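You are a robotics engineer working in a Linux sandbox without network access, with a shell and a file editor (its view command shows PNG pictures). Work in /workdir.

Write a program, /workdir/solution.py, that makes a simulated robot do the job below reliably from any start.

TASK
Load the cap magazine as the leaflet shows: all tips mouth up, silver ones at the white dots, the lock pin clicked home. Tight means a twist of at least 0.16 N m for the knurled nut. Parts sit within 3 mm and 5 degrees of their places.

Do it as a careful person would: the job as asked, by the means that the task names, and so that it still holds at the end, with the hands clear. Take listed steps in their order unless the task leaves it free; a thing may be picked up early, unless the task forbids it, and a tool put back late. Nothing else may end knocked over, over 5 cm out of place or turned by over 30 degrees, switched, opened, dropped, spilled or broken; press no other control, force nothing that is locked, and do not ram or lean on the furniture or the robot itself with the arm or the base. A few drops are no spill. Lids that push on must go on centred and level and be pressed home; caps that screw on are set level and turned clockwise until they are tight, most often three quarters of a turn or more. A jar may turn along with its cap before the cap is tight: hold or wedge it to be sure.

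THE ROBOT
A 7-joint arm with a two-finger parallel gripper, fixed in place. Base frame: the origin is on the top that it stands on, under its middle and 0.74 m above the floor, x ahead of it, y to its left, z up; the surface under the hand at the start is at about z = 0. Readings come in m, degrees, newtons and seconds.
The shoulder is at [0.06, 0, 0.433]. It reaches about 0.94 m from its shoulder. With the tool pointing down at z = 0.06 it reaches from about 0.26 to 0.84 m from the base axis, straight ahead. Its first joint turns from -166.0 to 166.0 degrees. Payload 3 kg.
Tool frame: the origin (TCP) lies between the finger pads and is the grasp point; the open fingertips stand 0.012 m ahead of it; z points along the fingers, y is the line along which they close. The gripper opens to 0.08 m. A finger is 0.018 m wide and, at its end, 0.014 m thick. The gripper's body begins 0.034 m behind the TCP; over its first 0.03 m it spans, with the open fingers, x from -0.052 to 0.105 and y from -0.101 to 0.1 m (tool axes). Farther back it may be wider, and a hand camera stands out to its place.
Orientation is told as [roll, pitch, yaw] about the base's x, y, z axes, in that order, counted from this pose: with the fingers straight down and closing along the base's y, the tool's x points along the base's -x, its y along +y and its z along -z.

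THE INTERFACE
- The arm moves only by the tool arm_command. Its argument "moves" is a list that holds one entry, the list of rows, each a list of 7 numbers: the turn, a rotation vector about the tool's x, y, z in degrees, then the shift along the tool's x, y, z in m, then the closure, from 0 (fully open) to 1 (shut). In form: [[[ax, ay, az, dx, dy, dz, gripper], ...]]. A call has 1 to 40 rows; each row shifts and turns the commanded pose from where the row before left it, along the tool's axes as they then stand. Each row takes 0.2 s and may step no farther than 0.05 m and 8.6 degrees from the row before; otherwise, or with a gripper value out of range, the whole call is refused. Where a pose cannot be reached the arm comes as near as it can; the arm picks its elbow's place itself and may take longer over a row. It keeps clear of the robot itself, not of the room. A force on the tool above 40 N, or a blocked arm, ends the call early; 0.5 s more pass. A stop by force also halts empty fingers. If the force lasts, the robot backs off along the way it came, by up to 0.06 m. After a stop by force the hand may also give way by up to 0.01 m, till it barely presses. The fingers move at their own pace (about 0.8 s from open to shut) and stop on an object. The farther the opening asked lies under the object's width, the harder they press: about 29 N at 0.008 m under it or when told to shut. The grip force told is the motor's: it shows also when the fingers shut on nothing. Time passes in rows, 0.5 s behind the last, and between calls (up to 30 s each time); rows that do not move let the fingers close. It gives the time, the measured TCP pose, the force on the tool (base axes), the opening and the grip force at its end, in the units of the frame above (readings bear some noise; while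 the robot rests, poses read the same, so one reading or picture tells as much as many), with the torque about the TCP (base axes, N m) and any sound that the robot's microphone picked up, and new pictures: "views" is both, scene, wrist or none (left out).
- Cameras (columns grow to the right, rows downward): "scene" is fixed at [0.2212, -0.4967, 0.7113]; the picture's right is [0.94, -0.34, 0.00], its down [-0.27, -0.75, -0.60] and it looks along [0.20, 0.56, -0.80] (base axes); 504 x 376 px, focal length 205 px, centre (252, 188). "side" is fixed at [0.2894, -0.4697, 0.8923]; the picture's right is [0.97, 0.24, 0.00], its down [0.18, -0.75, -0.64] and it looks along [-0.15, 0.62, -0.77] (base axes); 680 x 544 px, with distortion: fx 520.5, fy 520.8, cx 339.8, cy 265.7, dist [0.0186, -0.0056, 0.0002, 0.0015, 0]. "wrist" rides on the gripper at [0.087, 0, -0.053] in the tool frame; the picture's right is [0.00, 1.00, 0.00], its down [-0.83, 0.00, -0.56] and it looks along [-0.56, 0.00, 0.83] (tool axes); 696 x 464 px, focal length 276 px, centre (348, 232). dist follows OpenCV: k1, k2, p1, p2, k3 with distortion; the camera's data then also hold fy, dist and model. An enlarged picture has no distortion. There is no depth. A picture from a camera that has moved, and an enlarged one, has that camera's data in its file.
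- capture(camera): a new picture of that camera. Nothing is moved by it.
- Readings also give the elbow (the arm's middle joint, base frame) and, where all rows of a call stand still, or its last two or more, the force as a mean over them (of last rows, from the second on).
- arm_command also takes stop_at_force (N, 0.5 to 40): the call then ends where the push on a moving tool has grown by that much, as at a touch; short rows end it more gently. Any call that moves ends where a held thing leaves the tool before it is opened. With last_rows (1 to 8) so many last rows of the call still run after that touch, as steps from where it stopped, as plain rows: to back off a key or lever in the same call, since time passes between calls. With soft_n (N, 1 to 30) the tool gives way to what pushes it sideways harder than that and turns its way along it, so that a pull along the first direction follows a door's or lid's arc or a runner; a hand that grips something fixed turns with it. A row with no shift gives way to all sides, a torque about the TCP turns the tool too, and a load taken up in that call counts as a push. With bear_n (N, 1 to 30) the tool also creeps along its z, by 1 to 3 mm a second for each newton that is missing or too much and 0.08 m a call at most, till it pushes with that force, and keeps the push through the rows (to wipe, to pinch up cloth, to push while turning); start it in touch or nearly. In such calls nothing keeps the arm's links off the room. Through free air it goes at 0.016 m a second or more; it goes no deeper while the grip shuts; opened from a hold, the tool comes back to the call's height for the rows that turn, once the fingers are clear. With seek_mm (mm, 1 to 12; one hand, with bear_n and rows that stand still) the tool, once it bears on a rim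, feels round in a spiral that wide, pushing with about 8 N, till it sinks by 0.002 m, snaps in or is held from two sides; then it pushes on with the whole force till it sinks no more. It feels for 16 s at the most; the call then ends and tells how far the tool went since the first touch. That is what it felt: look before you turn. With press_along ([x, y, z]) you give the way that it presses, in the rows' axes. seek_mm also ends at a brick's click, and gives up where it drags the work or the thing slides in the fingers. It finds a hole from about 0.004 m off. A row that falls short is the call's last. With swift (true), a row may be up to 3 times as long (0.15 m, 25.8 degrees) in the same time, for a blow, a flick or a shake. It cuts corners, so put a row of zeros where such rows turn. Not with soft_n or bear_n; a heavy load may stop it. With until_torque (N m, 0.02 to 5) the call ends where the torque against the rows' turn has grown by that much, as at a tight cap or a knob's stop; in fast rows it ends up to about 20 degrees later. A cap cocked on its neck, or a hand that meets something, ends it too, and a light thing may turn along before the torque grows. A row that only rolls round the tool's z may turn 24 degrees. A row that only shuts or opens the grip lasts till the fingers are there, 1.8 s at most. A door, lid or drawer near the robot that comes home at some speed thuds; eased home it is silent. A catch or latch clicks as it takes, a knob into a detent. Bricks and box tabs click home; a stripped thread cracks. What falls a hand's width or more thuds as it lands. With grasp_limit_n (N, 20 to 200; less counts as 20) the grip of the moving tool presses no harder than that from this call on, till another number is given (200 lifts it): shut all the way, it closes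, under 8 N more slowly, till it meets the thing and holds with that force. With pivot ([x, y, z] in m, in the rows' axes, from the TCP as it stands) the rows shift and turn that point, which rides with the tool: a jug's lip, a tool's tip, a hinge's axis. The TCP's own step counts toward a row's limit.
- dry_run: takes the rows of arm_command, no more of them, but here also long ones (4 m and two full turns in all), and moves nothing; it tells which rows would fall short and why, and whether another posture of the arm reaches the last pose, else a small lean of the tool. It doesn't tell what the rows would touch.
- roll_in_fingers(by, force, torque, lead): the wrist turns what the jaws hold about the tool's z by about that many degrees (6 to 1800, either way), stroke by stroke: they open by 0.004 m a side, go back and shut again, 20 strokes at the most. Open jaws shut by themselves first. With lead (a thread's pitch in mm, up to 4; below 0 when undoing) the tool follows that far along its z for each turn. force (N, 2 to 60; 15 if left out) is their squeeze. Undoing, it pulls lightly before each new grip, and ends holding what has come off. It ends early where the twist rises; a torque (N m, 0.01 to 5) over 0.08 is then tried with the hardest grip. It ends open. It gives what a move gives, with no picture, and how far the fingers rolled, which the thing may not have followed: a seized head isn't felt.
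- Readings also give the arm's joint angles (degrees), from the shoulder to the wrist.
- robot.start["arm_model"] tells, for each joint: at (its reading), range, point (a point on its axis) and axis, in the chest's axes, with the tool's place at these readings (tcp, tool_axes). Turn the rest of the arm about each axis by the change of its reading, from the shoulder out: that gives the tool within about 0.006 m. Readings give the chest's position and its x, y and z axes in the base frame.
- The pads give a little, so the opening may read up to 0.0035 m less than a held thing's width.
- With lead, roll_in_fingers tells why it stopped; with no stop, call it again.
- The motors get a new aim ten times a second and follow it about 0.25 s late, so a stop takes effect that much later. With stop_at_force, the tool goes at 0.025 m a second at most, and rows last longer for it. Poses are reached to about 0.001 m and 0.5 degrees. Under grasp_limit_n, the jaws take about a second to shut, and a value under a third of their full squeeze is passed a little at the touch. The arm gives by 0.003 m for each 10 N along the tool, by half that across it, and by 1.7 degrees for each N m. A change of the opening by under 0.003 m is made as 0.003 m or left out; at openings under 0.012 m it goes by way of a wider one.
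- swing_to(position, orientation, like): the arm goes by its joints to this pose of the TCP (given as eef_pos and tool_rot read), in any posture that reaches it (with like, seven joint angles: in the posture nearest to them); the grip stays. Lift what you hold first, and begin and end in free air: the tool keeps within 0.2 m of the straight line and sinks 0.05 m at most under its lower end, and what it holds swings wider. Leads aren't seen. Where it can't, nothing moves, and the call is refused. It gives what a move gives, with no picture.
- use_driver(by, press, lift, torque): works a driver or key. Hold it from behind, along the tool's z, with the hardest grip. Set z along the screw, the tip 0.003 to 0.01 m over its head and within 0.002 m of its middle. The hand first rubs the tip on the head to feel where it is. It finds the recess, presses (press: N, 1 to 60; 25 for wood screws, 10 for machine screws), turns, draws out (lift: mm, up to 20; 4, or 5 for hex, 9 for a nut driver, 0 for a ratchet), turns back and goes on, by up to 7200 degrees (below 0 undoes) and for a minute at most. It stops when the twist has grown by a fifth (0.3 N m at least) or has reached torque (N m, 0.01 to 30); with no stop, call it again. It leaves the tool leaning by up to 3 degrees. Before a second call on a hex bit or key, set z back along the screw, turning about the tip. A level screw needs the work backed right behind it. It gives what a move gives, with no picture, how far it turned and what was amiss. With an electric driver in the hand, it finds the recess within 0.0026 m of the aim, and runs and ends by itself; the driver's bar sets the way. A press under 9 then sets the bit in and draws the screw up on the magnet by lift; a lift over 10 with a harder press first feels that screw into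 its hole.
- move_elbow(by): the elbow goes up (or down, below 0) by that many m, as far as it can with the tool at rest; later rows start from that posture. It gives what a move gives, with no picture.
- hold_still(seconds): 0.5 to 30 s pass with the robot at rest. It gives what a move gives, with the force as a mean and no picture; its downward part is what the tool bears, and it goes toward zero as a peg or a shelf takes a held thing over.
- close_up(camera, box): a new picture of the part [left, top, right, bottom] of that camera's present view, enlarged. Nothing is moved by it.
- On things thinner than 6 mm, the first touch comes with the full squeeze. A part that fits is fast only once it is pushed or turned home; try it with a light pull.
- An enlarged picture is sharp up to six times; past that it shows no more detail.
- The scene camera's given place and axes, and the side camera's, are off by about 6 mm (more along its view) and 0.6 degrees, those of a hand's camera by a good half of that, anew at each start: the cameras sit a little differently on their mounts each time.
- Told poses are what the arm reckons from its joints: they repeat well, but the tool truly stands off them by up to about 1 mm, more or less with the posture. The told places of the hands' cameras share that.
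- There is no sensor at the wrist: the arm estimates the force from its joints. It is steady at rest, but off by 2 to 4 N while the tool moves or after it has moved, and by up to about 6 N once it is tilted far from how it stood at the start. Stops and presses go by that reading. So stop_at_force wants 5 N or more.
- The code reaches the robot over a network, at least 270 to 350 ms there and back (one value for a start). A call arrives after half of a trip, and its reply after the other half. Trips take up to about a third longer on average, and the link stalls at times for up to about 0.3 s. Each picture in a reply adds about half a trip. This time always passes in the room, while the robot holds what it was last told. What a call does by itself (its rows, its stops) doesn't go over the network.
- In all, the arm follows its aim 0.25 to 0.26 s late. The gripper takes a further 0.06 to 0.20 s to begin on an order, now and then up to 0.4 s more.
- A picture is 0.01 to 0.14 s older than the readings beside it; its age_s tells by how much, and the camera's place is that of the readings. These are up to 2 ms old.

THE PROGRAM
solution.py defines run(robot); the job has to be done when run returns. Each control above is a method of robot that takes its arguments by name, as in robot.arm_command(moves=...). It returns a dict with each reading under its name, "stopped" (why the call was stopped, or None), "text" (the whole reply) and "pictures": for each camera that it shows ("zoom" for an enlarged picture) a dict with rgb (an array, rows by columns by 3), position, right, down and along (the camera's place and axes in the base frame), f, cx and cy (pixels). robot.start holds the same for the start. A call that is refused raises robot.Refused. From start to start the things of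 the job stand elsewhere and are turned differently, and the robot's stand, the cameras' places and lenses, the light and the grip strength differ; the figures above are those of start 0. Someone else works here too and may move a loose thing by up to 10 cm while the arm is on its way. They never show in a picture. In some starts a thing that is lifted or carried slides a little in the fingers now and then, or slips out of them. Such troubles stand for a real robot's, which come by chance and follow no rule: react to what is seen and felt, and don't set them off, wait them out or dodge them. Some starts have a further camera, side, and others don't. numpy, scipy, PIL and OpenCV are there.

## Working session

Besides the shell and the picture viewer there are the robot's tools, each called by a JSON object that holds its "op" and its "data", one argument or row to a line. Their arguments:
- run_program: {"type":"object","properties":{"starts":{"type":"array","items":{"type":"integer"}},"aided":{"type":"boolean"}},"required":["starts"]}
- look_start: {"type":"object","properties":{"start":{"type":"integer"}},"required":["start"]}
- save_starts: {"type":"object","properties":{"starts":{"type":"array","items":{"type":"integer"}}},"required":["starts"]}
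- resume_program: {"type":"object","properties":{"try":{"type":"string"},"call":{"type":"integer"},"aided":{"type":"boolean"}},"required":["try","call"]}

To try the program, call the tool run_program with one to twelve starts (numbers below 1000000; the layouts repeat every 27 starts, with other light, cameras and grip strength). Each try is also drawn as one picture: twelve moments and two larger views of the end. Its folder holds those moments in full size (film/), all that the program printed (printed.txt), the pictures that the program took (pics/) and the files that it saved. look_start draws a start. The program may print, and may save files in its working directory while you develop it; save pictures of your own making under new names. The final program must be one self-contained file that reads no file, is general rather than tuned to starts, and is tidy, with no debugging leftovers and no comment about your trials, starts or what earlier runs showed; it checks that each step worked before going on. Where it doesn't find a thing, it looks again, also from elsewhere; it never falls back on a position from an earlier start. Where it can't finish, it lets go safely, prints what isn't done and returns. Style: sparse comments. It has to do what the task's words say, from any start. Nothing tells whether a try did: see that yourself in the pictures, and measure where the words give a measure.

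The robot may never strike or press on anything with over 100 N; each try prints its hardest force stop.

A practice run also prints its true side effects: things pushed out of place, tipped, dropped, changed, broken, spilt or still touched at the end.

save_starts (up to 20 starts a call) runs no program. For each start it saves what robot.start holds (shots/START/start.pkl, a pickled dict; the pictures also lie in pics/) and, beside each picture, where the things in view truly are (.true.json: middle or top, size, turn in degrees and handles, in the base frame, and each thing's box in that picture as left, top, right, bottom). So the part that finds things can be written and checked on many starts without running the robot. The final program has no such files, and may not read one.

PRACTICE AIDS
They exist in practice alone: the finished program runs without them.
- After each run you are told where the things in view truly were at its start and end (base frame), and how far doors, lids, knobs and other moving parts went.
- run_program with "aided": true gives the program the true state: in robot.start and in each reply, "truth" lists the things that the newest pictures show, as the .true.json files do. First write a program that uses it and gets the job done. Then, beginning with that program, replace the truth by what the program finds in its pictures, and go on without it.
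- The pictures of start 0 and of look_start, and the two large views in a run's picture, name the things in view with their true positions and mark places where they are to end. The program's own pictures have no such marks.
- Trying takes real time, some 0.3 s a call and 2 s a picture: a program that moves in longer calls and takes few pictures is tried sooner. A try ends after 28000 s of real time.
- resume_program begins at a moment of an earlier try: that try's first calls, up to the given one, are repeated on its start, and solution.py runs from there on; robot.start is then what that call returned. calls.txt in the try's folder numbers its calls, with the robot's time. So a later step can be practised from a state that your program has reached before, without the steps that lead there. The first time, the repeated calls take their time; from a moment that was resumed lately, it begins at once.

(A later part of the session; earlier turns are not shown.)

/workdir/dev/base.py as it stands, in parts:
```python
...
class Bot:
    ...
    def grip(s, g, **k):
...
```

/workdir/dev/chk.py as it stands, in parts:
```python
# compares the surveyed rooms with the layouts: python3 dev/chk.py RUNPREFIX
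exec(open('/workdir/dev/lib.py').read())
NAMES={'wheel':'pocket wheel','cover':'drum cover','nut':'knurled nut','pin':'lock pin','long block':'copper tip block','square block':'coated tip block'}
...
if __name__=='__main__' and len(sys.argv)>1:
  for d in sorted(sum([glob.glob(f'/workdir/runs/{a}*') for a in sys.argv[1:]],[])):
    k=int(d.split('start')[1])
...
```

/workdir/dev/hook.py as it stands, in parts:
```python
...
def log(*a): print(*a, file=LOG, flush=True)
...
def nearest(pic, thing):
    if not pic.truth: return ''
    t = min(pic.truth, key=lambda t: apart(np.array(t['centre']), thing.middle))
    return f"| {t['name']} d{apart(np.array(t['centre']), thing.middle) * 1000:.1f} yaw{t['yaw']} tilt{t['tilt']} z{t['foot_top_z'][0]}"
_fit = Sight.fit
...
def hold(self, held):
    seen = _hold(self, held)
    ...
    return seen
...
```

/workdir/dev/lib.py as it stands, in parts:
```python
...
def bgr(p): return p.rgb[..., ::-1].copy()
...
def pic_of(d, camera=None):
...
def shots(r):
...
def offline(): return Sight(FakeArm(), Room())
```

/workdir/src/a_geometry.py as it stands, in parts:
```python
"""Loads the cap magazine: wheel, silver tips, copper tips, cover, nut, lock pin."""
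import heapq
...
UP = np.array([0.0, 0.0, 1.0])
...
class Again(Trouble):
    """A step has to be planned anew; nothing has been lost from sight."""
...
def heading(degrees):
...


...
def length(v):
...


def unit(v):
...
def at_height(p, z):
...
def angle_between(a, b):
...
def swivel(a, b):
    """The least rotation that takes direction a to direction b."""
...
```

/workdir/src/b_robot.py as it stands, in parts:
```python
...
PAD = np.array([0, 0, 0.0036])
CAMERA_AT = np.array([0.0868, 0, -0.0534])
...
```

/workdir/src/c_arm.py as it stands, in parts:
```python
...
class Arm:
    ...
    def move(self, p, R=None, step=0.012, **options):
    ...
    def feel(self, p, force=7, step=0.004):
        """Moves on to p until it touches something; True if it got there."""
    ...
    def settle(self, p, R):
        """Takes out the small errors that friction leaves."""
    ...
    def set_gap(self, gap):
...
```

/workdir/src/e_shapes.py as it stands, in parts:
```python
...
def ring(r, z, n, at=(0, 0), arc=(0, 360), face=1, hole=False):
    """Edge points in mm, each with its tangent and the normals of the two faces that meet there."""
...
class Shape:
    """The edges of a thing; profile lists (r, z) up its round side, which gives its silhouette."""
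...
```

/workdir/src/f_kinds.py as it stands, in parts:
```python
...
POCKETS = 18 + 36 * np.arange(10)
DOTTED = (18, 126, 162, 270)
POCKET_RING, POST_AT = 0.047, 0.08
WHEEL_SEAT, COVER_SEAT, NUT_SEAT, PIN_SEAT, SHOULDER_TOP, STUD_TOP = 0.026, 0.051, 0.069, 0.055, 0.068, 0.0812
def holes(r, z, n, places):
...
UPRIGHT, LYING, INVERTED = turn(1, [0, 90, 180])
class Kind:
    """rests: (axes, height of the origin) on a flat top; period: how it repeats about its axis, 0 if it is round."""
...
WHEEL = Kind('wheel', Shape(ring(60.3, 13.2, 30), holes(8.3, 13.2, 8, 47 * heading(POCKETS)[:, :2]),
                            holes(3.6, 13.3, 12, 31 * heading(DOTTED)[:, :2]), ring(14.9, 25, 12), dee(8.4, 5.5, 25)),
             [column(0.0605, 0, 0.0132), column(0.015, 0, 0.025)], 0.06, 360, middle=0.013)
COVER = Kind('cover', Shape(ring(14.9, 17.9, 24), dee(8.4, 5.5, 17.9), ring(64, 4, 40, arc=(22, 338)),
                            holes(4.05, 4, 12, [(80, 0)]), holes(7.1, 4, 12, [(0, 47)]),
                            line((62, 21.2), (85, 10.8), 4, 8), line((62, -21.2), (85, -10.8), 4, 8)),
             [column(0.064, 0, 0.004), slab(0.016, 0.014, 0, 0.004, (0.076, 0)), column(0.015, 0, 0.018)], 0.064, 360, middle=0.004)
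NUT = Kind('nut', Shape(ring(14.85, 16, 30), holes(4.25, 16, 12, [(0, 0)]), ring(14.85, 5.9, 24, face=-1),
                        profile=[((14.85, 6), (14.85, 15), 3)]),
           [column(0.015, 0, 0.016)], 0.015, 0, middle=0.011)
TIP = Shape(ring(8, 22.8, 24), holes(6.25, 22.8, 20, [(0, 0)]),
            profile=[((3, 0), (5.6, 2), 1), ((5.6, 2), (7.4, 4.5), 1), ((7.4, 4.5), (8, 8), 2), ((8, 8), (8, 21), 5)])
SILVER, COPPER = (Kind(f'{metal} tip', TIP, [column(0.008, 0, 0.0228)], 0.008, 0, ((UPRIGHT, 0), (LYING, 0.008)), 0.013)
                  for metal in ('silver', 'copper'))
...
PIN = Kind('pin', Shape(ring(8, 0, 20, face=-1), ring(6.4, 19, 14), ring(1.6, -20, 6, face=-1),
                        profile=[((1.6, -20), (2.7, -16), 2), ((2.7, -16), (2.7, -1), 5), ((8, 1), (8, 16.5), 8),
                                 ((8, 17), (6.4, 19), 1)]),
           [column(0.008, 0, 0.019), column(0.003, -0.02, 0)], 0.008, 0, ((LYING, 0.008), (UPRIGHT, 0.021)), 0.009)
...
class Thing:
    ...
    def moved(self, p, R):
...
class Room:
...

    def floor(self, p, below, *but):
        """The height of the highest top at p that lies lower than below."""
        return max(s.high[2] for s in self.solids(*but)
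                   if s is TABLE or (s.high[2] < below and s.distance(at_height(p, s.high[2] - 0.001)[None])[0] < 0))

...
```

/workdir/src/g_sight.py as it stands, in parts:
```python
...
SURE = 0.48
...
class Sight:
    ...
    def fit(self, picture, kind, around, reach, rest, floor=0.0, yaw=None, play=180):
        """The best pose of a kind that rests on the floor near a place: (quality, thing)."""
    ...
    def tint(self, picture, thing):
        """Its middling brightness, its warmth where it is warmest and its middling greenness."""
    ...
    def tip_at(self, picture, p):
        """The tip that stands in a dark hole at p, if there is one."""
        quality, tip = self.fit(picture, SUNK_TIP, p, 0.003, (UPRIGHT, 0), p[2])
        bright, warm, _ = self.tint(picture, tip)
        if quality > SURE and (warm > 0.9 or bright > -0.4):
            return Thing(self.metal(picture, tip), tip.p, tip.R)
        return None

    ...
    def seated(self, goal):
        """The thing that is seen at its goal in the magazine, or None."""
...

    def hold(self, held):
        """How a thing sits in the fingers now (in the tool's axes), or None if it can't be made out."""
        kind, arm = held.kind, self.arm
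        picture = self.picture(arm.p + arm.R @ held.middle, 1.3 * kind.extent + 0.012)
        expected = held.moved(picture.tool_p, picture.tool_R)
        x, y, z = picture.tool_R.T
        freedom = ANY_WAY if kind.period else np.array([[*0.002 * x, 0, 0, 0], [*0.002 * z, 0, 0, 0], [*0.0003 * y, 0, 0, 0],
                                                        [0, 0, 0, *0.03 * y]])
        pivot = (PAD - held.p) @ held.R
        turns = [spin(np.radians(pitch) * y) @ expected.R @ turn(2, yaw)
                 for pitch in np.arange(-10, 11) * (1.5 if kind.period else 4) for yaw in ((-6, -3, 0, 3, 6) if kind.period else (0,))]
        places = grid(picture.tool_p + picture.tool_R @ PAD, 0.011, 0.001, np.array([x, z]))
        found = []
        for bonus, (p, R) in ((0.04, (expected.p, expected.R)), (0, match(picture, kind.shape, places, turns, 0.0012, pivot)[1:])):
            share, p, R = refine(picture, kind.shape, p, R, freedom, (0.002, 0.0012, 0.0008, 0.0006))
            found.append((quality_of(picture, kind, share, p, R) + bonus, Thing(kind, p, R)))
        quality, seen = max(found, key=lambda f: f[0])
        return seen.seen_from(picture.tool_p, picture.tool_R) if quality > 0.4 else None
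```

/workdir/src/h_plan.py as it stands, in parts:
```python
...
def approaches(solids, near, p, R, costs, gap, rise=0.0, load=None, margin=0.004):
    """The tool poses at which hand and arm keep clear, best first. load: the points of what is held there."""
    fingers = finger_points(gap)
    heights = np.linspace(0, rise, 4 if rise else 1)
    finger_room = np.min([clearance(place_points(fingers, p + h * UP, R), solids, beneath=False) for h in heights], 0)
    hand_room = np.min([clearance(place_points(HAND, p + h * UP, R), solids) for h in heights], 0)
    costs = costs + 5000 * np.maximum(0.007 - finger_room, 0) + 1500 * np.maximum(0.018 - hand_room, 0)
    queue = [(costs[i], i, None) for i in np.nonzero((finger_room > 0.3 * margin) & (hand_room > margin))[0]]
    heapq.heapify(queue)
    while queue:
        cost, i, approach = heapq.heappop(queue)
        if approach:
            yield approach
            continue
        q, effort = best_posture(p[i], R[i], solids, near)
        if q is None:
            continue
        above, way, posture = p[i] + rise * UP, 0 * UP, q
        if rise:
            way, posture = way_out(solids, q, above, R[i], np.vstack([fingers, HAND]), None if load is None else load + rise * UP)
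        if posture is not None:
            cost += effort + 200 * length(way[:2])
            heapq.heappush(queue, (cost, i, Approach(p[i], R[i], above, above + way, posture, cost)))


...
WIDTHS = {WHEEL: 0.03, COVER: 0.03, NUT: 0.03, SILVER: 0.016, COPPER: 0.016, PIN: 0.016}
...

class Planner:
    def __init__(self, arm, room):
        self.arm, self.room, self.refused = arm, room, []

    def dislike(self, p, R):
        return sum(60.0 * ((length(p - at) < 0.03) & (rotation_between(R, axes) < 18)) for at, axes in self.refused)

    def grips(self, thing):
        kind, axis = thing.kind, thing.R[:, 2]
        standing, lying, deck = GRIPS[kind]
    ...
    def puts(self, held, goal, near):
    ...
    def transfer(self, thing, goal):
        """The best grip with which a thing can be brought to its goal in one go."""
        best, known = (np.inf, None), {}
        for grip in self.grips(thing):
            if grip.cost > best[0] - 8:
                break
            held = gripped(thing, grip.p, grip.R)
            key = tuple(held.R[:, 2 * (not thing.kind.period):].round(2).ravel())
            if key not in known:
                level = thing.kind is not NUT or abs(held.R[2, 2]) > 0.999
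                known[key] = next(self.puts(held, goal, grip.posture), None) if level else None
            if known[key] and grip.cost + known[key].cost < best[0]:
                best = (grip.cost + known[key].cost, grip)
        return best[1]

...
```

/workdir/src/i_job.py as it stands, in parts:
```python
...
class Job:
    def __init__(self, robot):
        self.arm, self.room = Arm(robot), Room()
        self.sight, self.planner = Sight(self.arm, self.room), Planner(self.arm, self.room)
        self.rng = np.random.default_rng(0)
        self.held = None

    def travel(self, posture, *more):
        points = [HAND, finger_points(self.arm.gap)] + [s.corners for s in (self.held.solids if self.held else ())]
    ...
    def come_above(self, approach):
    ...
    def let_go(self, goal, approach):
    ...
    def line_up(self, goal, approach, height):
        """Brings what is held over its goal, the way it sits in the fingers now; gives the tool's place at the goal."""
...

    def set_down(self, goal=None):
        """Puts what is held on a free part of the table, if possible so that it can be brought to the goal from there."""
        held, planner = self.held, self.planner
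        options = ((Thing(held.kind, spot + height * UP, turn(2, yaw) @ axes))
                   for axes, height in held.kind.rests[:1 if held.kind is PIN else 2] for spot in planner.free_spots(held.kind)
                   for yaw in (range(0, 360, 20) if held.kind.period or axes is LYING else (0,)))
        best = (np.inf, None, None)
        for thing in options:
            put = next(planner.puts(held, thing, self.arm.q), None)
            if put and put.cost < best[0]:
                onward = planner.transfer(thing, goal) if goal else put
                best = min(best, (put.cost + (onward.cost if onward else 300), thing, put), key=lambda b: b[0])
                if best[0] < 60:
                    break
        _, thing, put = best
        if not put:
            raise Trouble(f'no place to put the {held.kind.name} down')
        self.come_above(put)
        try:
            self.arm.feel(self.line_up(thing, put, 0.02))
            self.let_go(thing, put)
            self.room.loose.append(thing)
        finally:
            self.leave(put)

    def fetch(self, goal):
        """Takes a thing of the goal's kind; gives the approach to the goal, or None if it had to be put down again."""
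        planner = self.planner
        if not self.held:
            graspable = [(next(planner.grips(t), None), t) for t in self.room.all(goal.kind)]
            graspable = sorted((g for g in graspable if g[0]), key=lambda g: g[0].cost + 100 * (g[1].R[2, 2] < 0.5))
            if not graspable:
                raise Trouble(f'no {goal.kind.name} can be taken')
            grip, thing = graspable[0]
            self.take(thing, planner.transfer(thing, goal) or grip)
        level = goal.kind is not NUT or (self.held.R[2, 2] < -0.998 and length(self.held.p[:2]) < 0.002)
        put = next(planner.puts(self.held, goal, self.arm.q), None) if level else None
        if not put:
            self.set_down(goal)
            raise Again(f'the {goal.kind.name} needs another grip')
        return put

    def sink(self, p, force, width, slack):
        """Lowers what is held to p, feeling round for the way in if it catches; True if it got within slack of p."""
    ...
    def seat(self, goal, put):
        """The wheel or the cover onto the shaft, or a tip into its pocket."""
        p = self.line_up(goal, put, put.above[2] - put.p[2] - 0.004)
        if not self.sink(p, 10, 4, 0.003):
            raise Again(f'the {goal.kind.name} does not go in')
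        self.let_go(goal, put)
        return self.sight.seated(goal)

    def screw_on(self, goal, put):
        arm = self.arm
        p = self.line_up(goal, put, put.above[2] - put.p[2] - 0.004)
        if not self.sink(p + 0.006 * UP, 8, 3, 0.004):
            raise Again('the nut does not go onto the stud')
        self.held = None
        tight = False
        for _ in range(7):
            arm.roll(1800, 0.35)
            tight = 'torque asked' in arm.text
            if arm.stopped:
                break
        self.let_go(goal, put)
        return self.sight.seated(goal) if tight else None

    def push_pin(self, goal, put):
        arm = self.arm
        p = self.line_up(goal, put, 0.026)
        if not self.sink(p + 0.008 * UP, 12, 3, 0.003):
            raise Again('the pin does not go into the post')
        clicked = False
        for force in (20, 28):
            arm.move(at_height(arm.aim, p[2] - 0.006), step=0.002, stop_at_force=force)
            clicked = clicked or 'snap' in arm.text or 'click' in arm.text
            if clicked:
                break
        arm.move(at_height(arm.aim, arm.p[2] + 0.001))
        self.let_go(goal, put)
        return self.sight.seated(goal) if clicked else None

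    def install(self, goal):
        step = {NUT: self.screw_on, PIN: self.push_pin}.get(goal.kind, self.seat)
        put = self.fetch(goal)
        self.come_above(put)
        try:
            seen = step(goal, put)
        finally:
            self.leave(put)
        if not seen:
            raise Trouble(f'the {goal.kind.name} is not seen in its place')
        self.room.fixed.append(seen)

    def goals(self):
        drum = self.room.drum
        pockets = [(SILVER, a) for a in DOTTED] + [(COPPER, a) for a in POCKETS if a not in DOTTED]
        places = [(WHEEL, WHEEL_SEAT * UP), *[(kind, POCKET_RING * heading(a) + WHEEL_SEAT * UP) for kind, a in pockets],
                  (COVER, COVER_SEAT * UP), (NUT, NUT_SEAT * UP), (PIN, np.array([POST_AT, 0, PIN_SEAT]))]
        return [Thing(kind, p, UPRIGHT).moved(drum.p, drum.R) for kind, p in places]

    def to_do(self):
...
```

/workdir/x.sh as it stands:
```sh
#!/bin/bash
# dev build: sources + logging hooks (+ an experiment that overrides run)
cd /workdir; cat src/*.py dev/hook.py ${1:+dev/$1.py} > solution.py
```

```bash
cd /workdir && cat > tmp/v1.py <<'E'
exec(open('/workdir/dev/lib.py').read())
S=shots(sys.argv[1]); ns=[int(x) for x in sys.argv[2:]]
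ims=[]
for n in ns:
    p=pic_of(S[n]); im=bgr(p); cv2.putText(im,str(n),(5,25),0,0.9,(0,255,255),2); ims.append(cv2.resize(im,(522,348),interpolation=cv2.INTER_AREA))
    for t in (p.truth or []):
        if t['name']=='lock pin': print(n,t['centre'],t['yaw'],t['tilt'],t['foot_top_z'])
while len(ims)%min(3,len(ims)): ims.append(0*ims[0])
c=min(3,len(ims))
cv2.imwrite('/workdir/tmp/o.png',np.vstack([np.hstack(ims[i:i+c]) for i in range(0,len(ims),c)]))
E
python3 -c "
exec(open('/workdir/dev/lib.py').read())
print([n for n in shots('026') if 415<n<456])"; python3 tmp/v1.py 026 424 431 436; sed -n 444,456p runs/026_start3/calls.txt | cut -c1-200
```

```text
[417, 424, 431, 436]
424 [0.522, -0.103, 0.008] 51.0 90 [0.0, 0.016]
431 [0.521, -0.103, 0.087] -38.0 90 [0.079, 0.096]
436 [0.493, 0.097, 0.097] -76.0 20 [0.076, 0.118]
444 857.2 s arm_command
445 858.6 s arm_command
446 863.4 s arm_command
447 864.8 s arm_command
448 867.2 s arm_command
449 868.3 s arm_command
450 869.3 s arm_command
451 871.0 s arm_command
452 872.7 s arm_command
453 874.7 s arm_command
454 876.2 s arm_command
455 879.0 s swing_to
456 880.3 s hold_still
```

View /workdir/tmp/o.png

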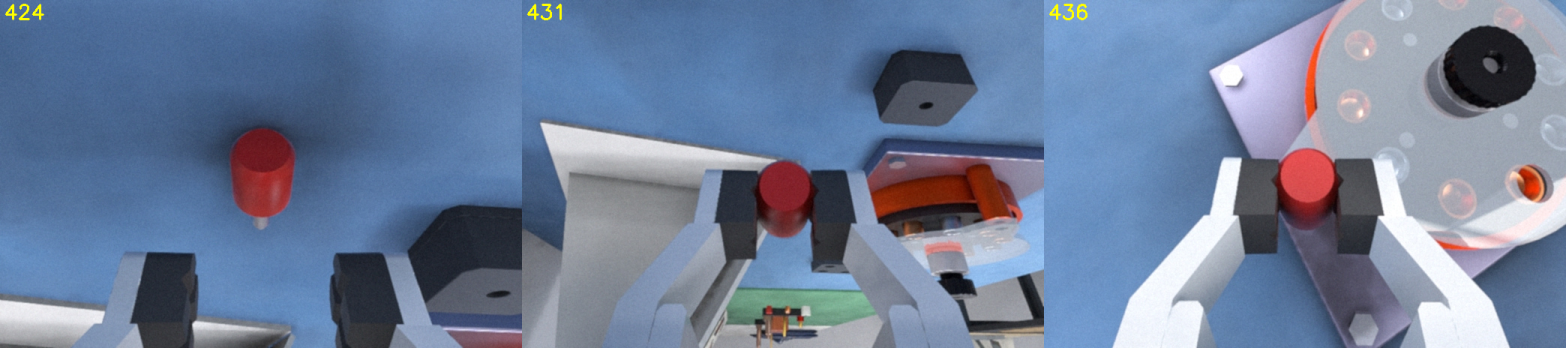

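```bash
cd /workdir && cat > tmp/t1.py <<'E'
exec(open('/workdir/dev/lib.py').read())
S=shots('026')
for r in (14.85,15.0,15.1):
  for top in (16,16.3):
    NUT.shape=Shape(ring(r, top, 30), holes(4.25, top, 12, [(0, 0)]), ring(r, 5.9, 24, face=-1), profile=[((r, 6), (r, 15), 3)])
    out=[]
    for n in (402,407):
        pic=pic_of(S[n]); sg=offline(); sg.picture=lambda *a: pic
        class A: p=S[n]['arm_p']; R=S[n]['arm_R']
        sg.arm=A
        held=Thing(NUT,np.array([0,0,0.0178]),np.diag([-1.,1,-1]))
        h=sg.hold(held); out.append(((h.middle*1000).round(1),round(np.degrees(np.arcsin(h.R[0,2])),1)))
    print(r,top,out)
E
python3 tmp/t1.py; python3 tmp/v1.py 026 395 402 407 417 100 111
```

```text
14.85 16 [(array([1.5, 0.4, 6.2]), np.float64(-1.7)), (array([1.1, 0.4, 6.4]), np.float64(-1.6))]
14.85 16.3 [(array([0.8, 0.4, 6.9]), np.float64(-1.4)), (array([0.4, 0.4, 7.2]), np.float64(-1.3))]
15.0 16 [(array([1. , 0.4, 6.5]), np.float64(-1.8)), (array([0.6, 0.4, 6.7]), np.float64(-1.7))]
15.0 16.3 [(array([0.3, 0.4, 7.2]), np.float64(-1.5)), (array([-0.2,  0.4,  7.5]), np.float64(-1.4))]
15.1 16 [(array([0.6, 0.4, 6.7]), np.float64(-1.8)), (array([0.3, 0.4, 7. ]), np.float64(-1.7))]
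15.1 16.3 [(array([-0.1,  0.4,  7.5]), np.float64(-1.6)), (array([-0.5,  0.4,  7.7]), np.float64(-1.4))]
395 [0.522, -0.103, 0.008] 51.0 90 [0.0, 0.016]
402 [0.522, -0.103, 0.008] 51.0 90 [0.0, 0.016]
407 [0.522, -0.103, 0.008] 51.0 90 [0.0, 0.016]
417 [0.522, -0.103, 0.008] 51.0 90 [0.0, 0.016]
100 [0.522, -0.103, 0.008] 51.0 90 [0.0, 0.016]
111 [0.522, -0.103, 0.008] 51.0 90 [0.0, 0.016]
```

View /workdir/tmp/o.png

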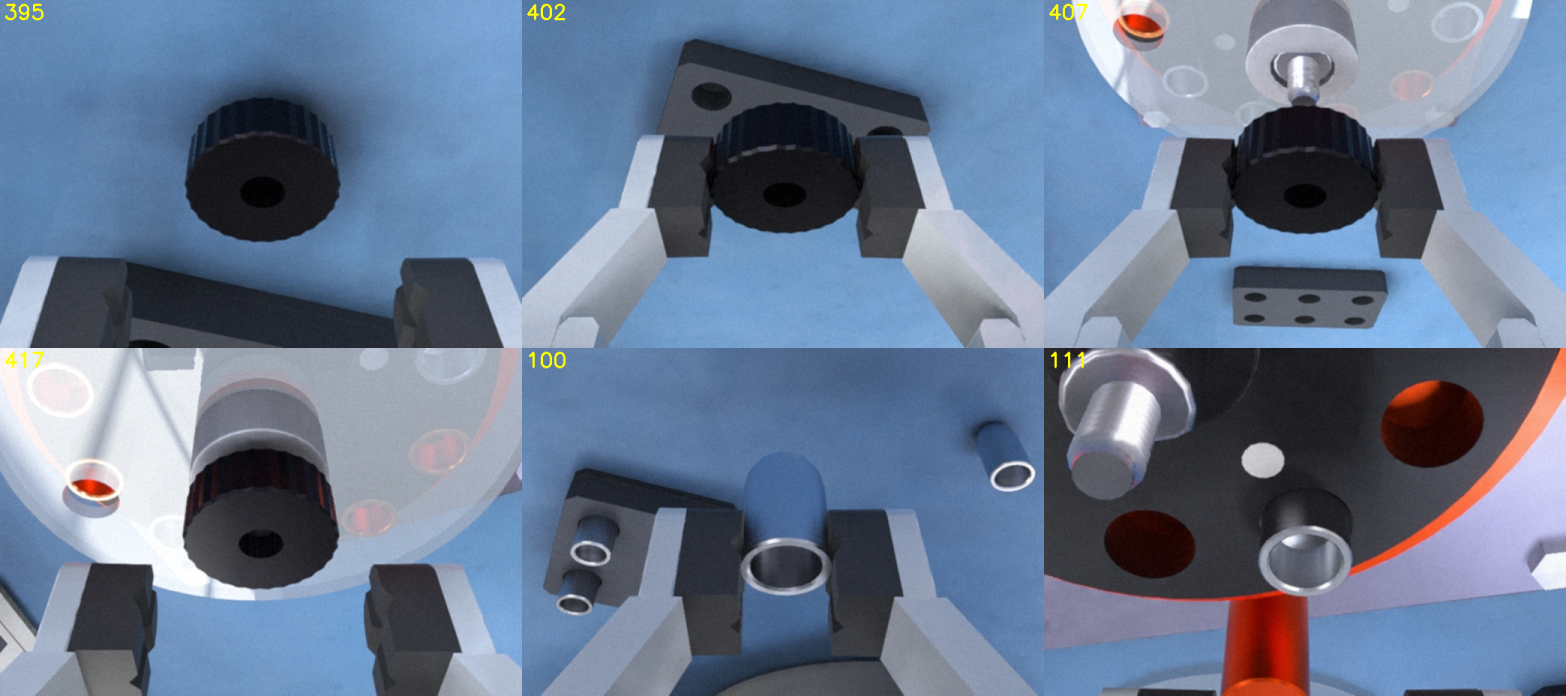

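```bash
cd /workdir && python3 - <<'E'
s=open('src/f_kinds.py').read()
s=s.replace("""NUT = Kind('nut', Shape(ring(14.85, 16, 30), holes(4.25, 16, 12, [(0, 0)]), ring(14.85, 5.9, 24, face=-1),
                        profile=[((14.85, 6), (14.85, 15), 3)]),""","""NUT = Kind('nut', Shape(ring(15.1, 16, 30), holes(4.25, 16, 12, [(0, 0)]), ring(15.1, 5.9, 24, face=-1),
                        profile=[((15.1, 6), (15.1, 15), 3)]),""")
open('src/f_kinds.py','w').write(s)
s=open('src/h_plan.py').read()
s=s.replace("""class Planner:
""","""def serves(held):
    \"\"\"The nut has to be held level, and the pin so that the camera sees its shaft.\"\"\"
    if held.kind is NUT:
        return angle_between(held.R[:, 2], -UP) < 8
    return held.kind is not PIN or abs(unit(PAD - CAMERA_AT) @ held.R[:, 2]) < 0.6


class Planner:
""")
s=s.replace("""                level = thing.kind is not NUT or abs(held.R[2, 2]) > 0.999
                known[key] = next(self.puts(held, goal, grip.posture), None) if level else None
""","""                known[key] = next(self.puts(held, goal, grip.posture), None) if serves(held) else None
""")
open('src/h_plan.py','w').write(s)
s=open('src/i_job.py').read()
s=s.replace("""        level = goal.kind is not NUT or (self.held.R[2, 2] < -0.998 and length(self.held.p[:2]) < 0.002)
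        put = next(planner.puts(self.held, goal, self.arm.q), None) if level else None
""","""        put = next(planner.puts(self.held, goal, self.arm.q), None) if serves(self.held) else None
""")
s=s.replace("""        self.held = None
        tight = False
""","""        centre = arm.p + arm.R @ self.held.middle
        arm.set_gap(WIDTHS[NUT] + 0.008)
        self.held = None
        arm.settle(at_height((centre + goal.p) / 2, centre[2] + 0.0068), swivel(arm.R[:, 2], -UP) @ arm.R)
        tight = False
""")
s=s.replace("""        p = self.line_up(goal, put, 0.026)
        if not self.sink(p + 0.008 * UP, 12, 3, 0.003):
            raise Again('the pin does not go into the post')
        clicked = False
        for force in (20, 28):
            arm.move(at_height(arm.aim, p[2] - 0.006), step=0.002, stop_at_force=force)
            clicked = clicked or 'snap' in arm.text or 'click' in arm.text
            if clicked:
                break
        arm.move(at_height(arm.aim, arm.p[2] + 0.001))
        self.let_go(goal, put)
        return self.sight.seated(goal) if clicked else None
""","""        cover = self.room.seated(COVER)
        p = self.line_up(goal, put, 0.026)
        astray = at_height(cover.p + POST_AT * cover.R[:, 0] - goal.p, 0)
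        if length(astray) > 0.001:
            arm.move(arm.aim + astray)
            if arm.feel(p + astray + 0.0165 * UP):
                arm.move(p + 0.0165 * UP, step=0.002)
        if not self.sink(p + 0.008 * UP, 12, 3, 0.003):
            raise Again('the pin does not go into the post')
        for force in (20, 28):
            arm.move(at_height(arm.aim, p[2] - 0.006), step=0.002, stop_at_force=force)
            if 'snap' in arm.text or 'click' in arm.text:
                break
        else:
            if arm.move(at_height(arm.aim, p[2] + 0.01), step=0.002, stop_at_force=14):
                raise Again('the pin has not clicked home')
        arm.move(at_height(arm.aim, arm.p[2] + 0.001))
        self.let_go(goal, put)
        return self.sight.seated(goal)
""")
s=s.replace("""        put = self.fetch(goal)
        self.come_above(put)
""","""        put = self.fetch(goal)
        self.come_above(put)
""")
s=s.replace("""        self.let_go(goal, put)
        return self.sight.seated(goal) if tight else None
""","""        self.let_go(goal, put)
        self.sight.follow_turn(self.room.seated(COVER))
        return self.sight.seated(goal) if tight else None
""")
s=s.replace("""        self.let_go(goal, put)
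        return self.sight.seated(goal)

    def screw_on""","""        self.let_go(goal, put)
        if goal.kind.shape is TIP:
            self.sight.follow_turn(self.room.seated(WHEEL))
        return self.sight.seated(goal)

    def screw_on""")
s=s.replace("""        pockets = [(SILVER, a) for a in DOTTED] + [(COPPER, a) for a in POCKETS if a not in DOTTED]
        places = [(WHEEL, WHEEL_SEAT * UP), *[(kind, POCKET_RING * heading(a) + WHEEL_SEAT * UP) for kind, a in pockets],
                  (COVER, COVER_SEAT * UP), (NUT, NUT_SEAT * UP), (PIN, np.array([POST_AT, 0, PIN_SEAT]))]
        return [Thing(kind, p, UPRIGHT).moved(drum.p, drum.R) for kind, p in places]
""","""        wheel, cover, nut, pin = (Thing(kind, np.array(p), UPRIGHT).moved(drum.p, drum.R) for kind, p in (
            (WHEEL, (0, 0, WHEEL_SEAT)), (COVER, (0, 0, COVER_SEAT)), (NUT, (0, 0, NUT_SEAT)), (PIN, (POST_AT, 0, PIN_SEAT))))
        pockets = [(SILVER, a) for a in DOTTED] + [(COPPER, a) for a in POCKETS if a not in DOTTED]
        turned = (self.room.seated(WHEEL) or wheel).R
        tips = [Thing(kind, wheel.p + POCKET_RING * turned @ heading(a), UPRIGHT) for kind, a in pockets]
        return [wheel, *tips, cover, nut, pin]
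""")
open('src/i_job.py','w').write(s)
s=open('src/f_kinds.py').read()
s=s.replace("""    def floor(self""","""    def seated(self, kind):
        return next((t for t in self.fixed if t.kind is kind), None)

    def floor(self""")
open('src/f_kinds.py','w').write(s)
s=open('src/g_sight.py').read()
s=s.replace("""    def hold(self, held):""","""    def follow_turn(self, thing):
        \"\"\"The wheel and the cover have some play on the shaft.\"\"\"
        picture = self.picture(thing.middle, thing.kind.extent + 0.01)
        quality, seen = self.fit(picture, thing.kind, thing.middle, 0.001, (UPRIGHT, 0), thing.p[2], self.room.drum.yaw, 7)
        if quality > 0.35:
            thing.R = seen.R

    def hold(self, held):""")
s=s.replace("""        bright, warm, _ = self.tint(picture, tip)
        if quality > SURE and (warm > 0.9 or bright > -0.4):""","""        bright, warm, green = self.tint(picture, tip)
        if quality > SURE and (warm > 0.9 or bright > -0.4) and green > -0.35:""")
open('src/g_sight.py','w').write(s)
E
cat > dev/sum.py <<'E'
# short digest of runs: python3 dev/sum.py 027 [more]
import sys,glob,re
for d in sorted(sum([glob.glob(f'/workdir/runs/{a}*') for a in sys.argv[1:]],[]),key=lambda d:(d.split('_')[0],int(d.split('start')[1]))):
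    try: L=open(d+'/log.txt').read().split('\n')
    except FileNotFoundError: print(d,'no log'); continue
    k=int(d.split('start')[1]); print('==',d.split('/')[-1],'layout',k%27,L[-2] if len(L)>1 else '')
    cur='';last=''
    for l in L:
        if l.startswith('install'): cur=re.sub(r' t[\d.]+ real\d+','',l)[7:].split('[')[0:2]; cur=cur[1].replace(']','')
        show=False
        if 'TROUBLE' in l:
            m=l.split(': ',1)[1]; show=m!=last; last=m
        elif l.startswith(('take','come','  come','survey')): last=''
        if 'NOT' in l or 'REFUSED' in l and 0 or 'dry run' in l or 'posture is' in l or l.startswith('set_down') or ('missing [' in l and 'missing []' not in l): show=True
        if l.startswith('  [') and ('heard' in l and 'snap' not in l or 'stopped' in l and not any(w in l for w in ('FORCE','torque asked','it sank','snapped'))): show=True
        if l.startswith('  hold') and 'moved' in l:
            v=[float(x) for x in re.findall(r'-?\d+\.?\d*',l.split('moved')[1].split('now')[0])]
            show=max(map(abs,v[:3]))>1.6 or max(map(abs,v[3:6]))>3
        if l.startswith('  [') and 'first touch' in l: l=l.split('F [')[0]+'seek '+l.split('first touch:')[1][:32]; show=True
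        if show: print('  ',cur,'|',l.strip()[:170])
E
./x.sh && python3 -B -c "import solution"; rm -f log.txt
```

```text
(no output)
```

{"op": "run_program", "data": {
  "starts": [3,5,15,23],
  "aided": true
}}

```text
start 3: the program ran to its end; ended at 894 s after 476 calls; force stops 0; side effects: none; picture: runs/027_start3/film.png
truly, at the start (base frame, m): pocket wheel middle [0.569, 0.406, 0.013], turned 50.0 degrees; copper tip middle [0.722, 0.404, 0.016], turned -139.0 degrees; copper tip middle [0.69, 0.457, 0.012], turned -96.0 degrees; copper tip middle [0.749, 0.373, 0.016], turned -139.0 degrees; copper tip middle [0.779, 0.4, 0.016], turned -139.0 degrees; copper tip middle [0.684, 0.265, 0.012], turned 40.0 degrees; copper tip middle [0.795, 0.294, 0.012], turned -135.0 degrees; silver tip middle [0.237, -0.175, 0.012], turned 33.0 degrees; silver tip middle [0.254, 0.014, 0.016], turned -140.0 degrees; silver tip middle [0.337, -0.137, 0.012], turned -169.0 degrees; silver tip middle [0.28, -0.017, 0.016], turned -140.0 degrees; drum cover middle [0.383, 0.054, 0.009], turned 151.0 degrees; knurled nut middle [0.721, 0.306, 0.008], turned 118.0 degrees; lock pin middle [0.522, -0.103, 0.008], turned 51.0 degrees
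truly, at the end (base frame, m): pocket wheel middle [0.548, 0.16, 0.039], turned -136.0 degrees; copper tip middle [0.581, 0.126, 0.038], turned 112.0 degrees; copper tip middle [0.541, 0.206, 0.038], turned -87.0 degrees; copper tip middle [0.57, 0.201, 0.038], turned 160.0 degrees; copper tip middle [0.506, 0.139, 0.038], turned -58.0 degrees; copper tip middle [0.555, 0.113, 0.038], turned 70.0 degrees; copper tip middle [0.502, 0.168, 0.038], turned -95.0 degrees; silver tip middle [0.59, 0.18, 0.038], turned -97.0 degrees; silver tip middle [0.515, 0.193, 0.038], turned 130.0 degrees; silver tip middle [0.526, 0.118, 0.038], turned -99.0 degrees; silver tip middle [0.595, 0.152, 0.038], turned 90.0 degrees; drum cover middle [0.538, 0.149, 0.06], turned -135.0 degrees; knurled nut middle [0.548, 0.159, 0.077], turned 103.0 degrees; lock pin middle [0.491, 0.103, 0.054], turned -56.0 degrees; pin block middle [0.488, -0.021, 0.011], turned -135.0 degrees; coated tip block middle [0.252, -0.015, 0.008], turned -140.0 degrees

start 5: the program ran to its end; ended at 356 s after 254 calls; force stops 0; side effects: none; picture: runs/027_start5/film.png
truly, at the start (base frame, m): pocket wheel middle [0.29, 0.481, 0.013], turned -147.0 degrees; copper tip middle [0.14, 0.566, 0.012], turned 143.0 degrees; copper tip middle [0.074, 0.606, 0.012], turned -144.0 degrees; copper tip middle [0.26, 0.6, 0.016], turned -90.0 degrees; copper tip middle [0.424, 0.534, 0.012], turned 68.0 degrees; copper tip middle [0.428, 0.603, 0.012], turned 46.0 degrees; copper tip middle [0.491, 0.576, 0.012], turned -66.0 degrees; silver tip middle [0.174, -0.01, 0.012], turned 104.0 degrees; silver tip middle [0.322, -0.016, 0.012], turned -92.0 degrees; silver tip middle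 [0.364, -0.041, 0.012], turned 74.0 degrees; silver tip middle [0.421, -0.003, 0.012], turned 74.0 degrees; drum cover middle [0.237, 0.105, 0.009], turned -160.0 degrees; knurled nut middle [0.383, 0.314, 0.008], turned -29.0 degrees; lock pin middle [0.361, 0.069, 0.008], turned 82.0 degrees; copper tip block middle [0.26, 0.62, 0.008], turned -90.0 degrees
truly, at the end (base frame, m): pocket wheel middle [0.275, 0.3, 0.039], turned -90.0 degrees; copper tip middle [0.14, 0.566, 0.012], turned 143.0 degrees; copper tip middle [0.074, 0.606, 0.012], turned -144.0 degrees; copper tip middle [0.26, 0.6, 0.016], turned -90.0 degrees; copper tip middle [0.424, 0.534, 0.012], turned 68.0 degrees; copper tip middle [0.428, 0.603, 0.012], turned 46.0 degrees; copper tip middle [0.491, 0.576, 0.012], turned -66.0 degrees; silver tip middle [0.174, -0.01, 0.012], turned 104.0 degrees; silver tip middle [0.313, 0.328, 0.038], turned 160.0 degrees; silver tip middle [0.29, 0.255, 0.038], turned 154.0 degrees; silver tip middle [0.403, 0.061, 0.008], turned 16.0 degrees; drum cover middle [0.237, 0.105, 0.009], turned -160.0 degrees; knurled nut middle [0.383, 0.314, 0.008], turned -29.0 degrees; lock pin middle [0.361, 0.069, 0.008], turned 82.0 degrees; coated tip block middle [0.26, -0.02, 0.008], turned -90.0 degrees; pin block middle [0.36, 0.13, 0.011], turned -90.0 degrees
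Stopped: the arm does not reach that pose

start 15: the program ran to its end; ended at 593 s after 385 calls; force stops 0; side effects: none; picture: runs/027_start15/film.png
truly, at the start (base frame, m): pocket wheel middle [0.095, 0.411, 0.013], turned 143.0 degrees; copper tip middle [0.28, 0.632, 0.012], turned -103.0 degrees; copper tip middle [0.26, 0.569, 0.012], turned -18.0 degrees; copper tip middle [0.346, 0.642, 0.016], turned -80.0 degrees; copper tip middle [0.339, 0.681, 0.016], turned -80.0 degrees; copper tip middle [0.382, 0.552, 0.012], turned -176.0 degrees; copper tip middle [0.381, 0.745, 0.008], turned -169.0 degrees; silver tip middle [0.373, 0.01, 0.012], turned 69.0 degrees; silver tip middle [0.187, -0.024, 0.016], turned -102.0 degrees; silver tip middle [0.393, -0.076, 0.012], turned 44.0 degrees; silver tip middle [0.428, 0.068, 0.012], turned -101.0 degrees; drum cover middle [0.237, 0.105, 0.009], turned -160.0 degrees; knurled nut middle [0.453, 0.14, 0.008], turned -49.0 degrees; lock pin middle [0.38, 0.062, 0.008], turned 144.0 degrees; copper tip block middle [0.342, 0.662, 0.008], turned -80.0 degrees; leaflet middle [0.556, 0.409, 0.133], turned -100.0 degrees
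truly, at the end (base frame, m): pocket wheel middle [0.275, 0.3, 0.039], turned -99.0 degrees; copper tip middle [0.28, 0.632, 0.012], turned -103.0 degrees; copper tip middle [0.26, 0.569, 0.012], turned -18.0 degrees; copper tip middle [0.346, 0.642, 0.016], turned -80.0 degrees; copper tip middle [0.339, 0.681, 0.016], turned -80.0 degrees; copper tip middle [0.382, 0.552, 0.012], turned -176.0 degrees; copper tip middle [0.381, 0.745, 0.008], turned -169.0 degrees; silver tip middle [0.274, 0.338, 0.047], turned -11.0 degrees; silver tip middle [0.296, 0.341, 0.038], turned 13.0 degrees; silver tip middle [0.317, 0.321, 0.038], turned 96.0 degrees; silver tip middle [0.283, 0.253, 0.038], turned 0.0 degrees; drum cover middle [0.237, 0.105, 0.009], turned -160.0 degrees; knurled nut middle [0.453, 0.14, 0.008], turned -49.0 degrees; lock pin middle [0.38, 0.062, 0.008], turned 144.0 degrees
Stopped: no silver tip can be taken

start 23: the program ran to its end; ended at 468 s after 283 calls; force stops 0; side effects: rev tip1 is still touched; picture: runs/027_start23/film.png
truly, at the start (base frame, m): pocket wheel middle [0.408, 0.085, 0.013], turned 37.0 degrees; copper tip middle [0.21, 0.102, 0.012], turned -151.0 degrees; copper tip middle [0.151, 0.247, 0.012], turned 165.0 degrees; copper tip middle [0.295, 0.034, 0.012], turned 119.0 degrees; copper tip middle [0.14, 0.366, 0.016], turned 16.0 degrees; copper tip middle [0.168, 0.415, 0.016], turned 16.0 degrees; copper tip middle [0.129, 0.404, 0.016], turned 16.0 degrees; silver tip middle [0.844, 0.236, 0.012], turned -82.0 degrees; silver tip middle [0.805, 0.347, 0.016], turned -6.0 degrees; silver tip middle [0.771, 0.27, 0.012], turned 15.0 degrees; silver tip middle [0.81, 0.386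, 0.016], turned -6.0 degrees; drum cover middle [0.614, 0.104, 0.009], turned -54.0 degrees; knurled nut middle [0.529, 0.436, 0.008], turned -53.0 degrees; lock pin middle [0.455, 0.427, 0.008], turned -43.0 degrees; leaflet middle [0.449, 0.591, 0.133], turned 2.0 degrees; pin block middle [0.67, 0.36, 0.011], turned 0.0 degrees
truly, at the end (base frame, m): pocket wheel middle [0.5, 0.275, 0.039], turned -1.0 degrees; copper tip middle [0.21, 0.102, 0.012], turned -151.0 degrees; copper tip middle [0.151, 0.247, 0.012], turned 165.0 degrees; copper tip middle [0.295, 0.034, 0.012], turned 119.0 degrees; copper tip middle [0.14, 0.366, 0.016], turned 16.0 degrees; copper tip middle [0.168, 0.415, 0.016], turned 16.0 degrees; copper tip middle [0.129, 0.404, 0.016], turned 16.0 degrees; silver tip middle [0.545, 0.29, 0.209], turned 86.0 degrees; silver tip middle [0.805, 0.347, 0.016], turned -6.0 degrees; silver tip middle [0.545, 0.289, 0.038], turned 25.0 degrees; silver tip middle [0.81, 0.386, 0.016], turned -6.0 degrees; drum cover middle [0.614, 0.104, 0.009], turned -54.0 degrees; knurled nut middle [0.529, 0.436, 0.008], turned -53.0 degrees; lock pin middle [0.455, 0.427, 0.008], turned -43.0 degrees; pin block middle [0.67, 0.36, 0.011], turned 0.0 degrees; leaflet middle [0.449, 0.591, 0.133], turned 2.0 degrees
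Stopped: the silver tip does not go in
```

```bash
cd /workdir; python3 dev/sum.py 027; python3 dev/chk.py 027 | cut -c1-400
```

```text
== 027_start3 layout 3 END real 434
   148 silver tip | posture is [ -19.2   33.4   -8.5  151.   133.2    6.3 -169.8]
== 027_start5 layout 5 END real 184
   87 silver tip | TROUBLE in take[94]: the silver tip is no longer where it was
   154 silver tip | posture is [ -20.1   33.8    2.5  147.8 -135.4    2.2  -52.7]
   154 silver tip | hold[173] silver tip moved [-2.5, -0.1, 2.3] turned [-0.  2.  0.] now [-1.7, -0.1, 15.9] q0.77/0.82 gap 14.4
   154 silver tip | -> NOT SEEN
   154 silver tip | TROUBLE in install[186]: the silver tip is not seen in its place
   154 silver tip | missing ['silver tip'] loose 14 offset [ 2.43  3.28  1.62  0.2  -0.33 -0.08] at [86.7, -0.2, -53.4]
   242 silver tip | dry run refuses
   242 silver tip | TROUBLE in take[245]: the arm does not reach that pose
   245 silver tip | dry run refuses
   245 silver tip | TROUBLE in take[247]: the arm does not reach that pose
   247 silver tip | dry run refuses
   247 silver tip | TROUBLE in take[249]: the arm does not reach that pose
   249 silver tip | dry run refuses
   249 silver tip | TROUBLE in take[251]: the arm does not reach that pose
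   251 silver tip | dry run refuses
   251 silver tip | TROUBLE in take[253]: the arm does not reach that pose
== 027_start15 layout 15 END real 320
   140 silver tip | TROUBLE in take[146]: the silver tip is no longer where it was
   173 silver tip | -> NOT SEEN
   173 silver tip | TROUBLE in install[205]: the silver tip is not seen in its place
   173 silver tip | missing ['silver tip'] loose 13 offset [ 2.62 -1.31  0.57  0.37 -0.19 -0.2 ] at [86.9, -0.2, -53.5]
   264 silver tip | [289] t441.9 [288.7, 351.8, 65.1] seek  [-0.0003, -0.0003, -0.0025]
   264 silver tip | TROUBLE in install[291]: the silver tip does not go in
   291 silver tip | [301] t475.2 [289.4, 352.4, 64.6] seek  [0.0006, 0.0008, -0.0003]
   291 silver tip | TROUBLE in install[303]: the silver tip does not go in
   303 silver tip | hold[308] silver tip moved [-2.4, -0.1, 6.2] turned [-0.  24.1  0. ] now [-6.8, 0.0, 13.2] q0.72/0.80 gap 14.8
   303 silver tip | TROUBLE in install[309]: the silver tip has slid in the fingers
   309 silver tip | [320] t515.8 [283.8, 356.6, 56.2] seek  [-0.004, 0.0047, -0.0088] | sto
   309 silver tip | -> NOT SEEN
   309 silver tip | TROUBLE in install[326]: the silver tip is not seen in its place
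   309 silver tip | missing ['silver tip'] loose 12 offset [ 2.62 -1.31  0.57  0.37 -0.19 -0.2 ] at [86.9, -0.2, -53.5]
   380 silver tip | TROUBLE in install[380]: no silver tip can be taken
== 027_start23 layout 23 END real 283
   88 silver tip | -> NOT SEEN
   88 silver tip | TROUBLE in install[118]: the silver tip is not seen in its place
   88 silver tip | missing ['silver tip'] loose 15 offset [-0.48  7.54 -2.4   0.25 -0.1  -0.09] at [89.4, 0.1, -51.6]
   172 silver tip | hold[185] silver tip moved [-0.2, -0.1, 0.1] turned [-0.   3.2 -0. ] now [4.0, -0.1, 13.2] q0.88/0.90 gap 14.8
   172 silver tip | [196] t272.4 [549.1, 291.0, 75.5] seek  [0.0008, 0.0003, -0.0002]
   172 silver tip | TROUBLE in install[198]: the silver tip does not go in
   198 silver tip | [214] t311.8 [548.6, 290.9, 75.4] seek  [0.001, -0.0004, 0.0]
   198 silver tip | TROUBLE in install[216]: the silver tip does not go in
   216 silver tip | [231] t350.1 [549.2, 290.2, 75.3] seek  [0.0011, -0.0004, -0.0002]
   216 silver tip | TROUBLE in install[233]: the silver tip does not go in
   233 silver tip | [249] t389.1 [550.0, 290.3, 75.0] seek  [0.0003, -0.0008, 0.0]
   233 silver tip | TROUBLE in install[251]: the silver tip does not go in
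   251 silver tip | [266] t427.0 [548.3, 290.8, 74.7] seek  [0.0003, 0.0001, -0.0002]
   251 silver tip | TROUBLE in install[268]: the silver tip does not go in
   268 silver tip | hold[273] silver tip moved [-0.9, -0.0, -0.1] turned [-0.  -3.5 -0. ] now [2.1, -0.0, 13.0] q0.62/0.62 gap 14.8
   268 silver tip | [280] t461.8 [548.1, 290.7, 74.3] seek  [-0.0008, -0.0004, -0.0002]
   268 silver tip | TROUBLE in install[282]: the silver tip does not go in
15 mount [2.6, -1.3, 0.6, 0.4, -0.2, -0.2] drum [0.275 0.3  ] -89.8 wall -0.1 0.453 err 1.0/1.8 [] extra [] blocks 3
23 mount [-0.5, 7.5, -2.4, 0.2, -0.1, -0.1] drum [0.5   0.276] -0.1 wall -0.0 0.44 err 1.1/1.9 [] extra [] blocks 3
3 mount [-1.9, -0.2, 3.4, -0.1, -0.2, -0.1] drum [0.548 0.16 ] -135.2 wall -0.1 0.447 err 0.8/1.8 [] extra [('leaflet', [0.78, 0.142])] blocks 3
5 mount [2.4, 3.3, 1.6, 0.2, -0.3, -0.1] drum [0.274 0.299] -89.8 wall -0.4 0.446 err 0.7/1.4 [] extra [('leaflet', [0.46, 0.259])] blocks 3
```

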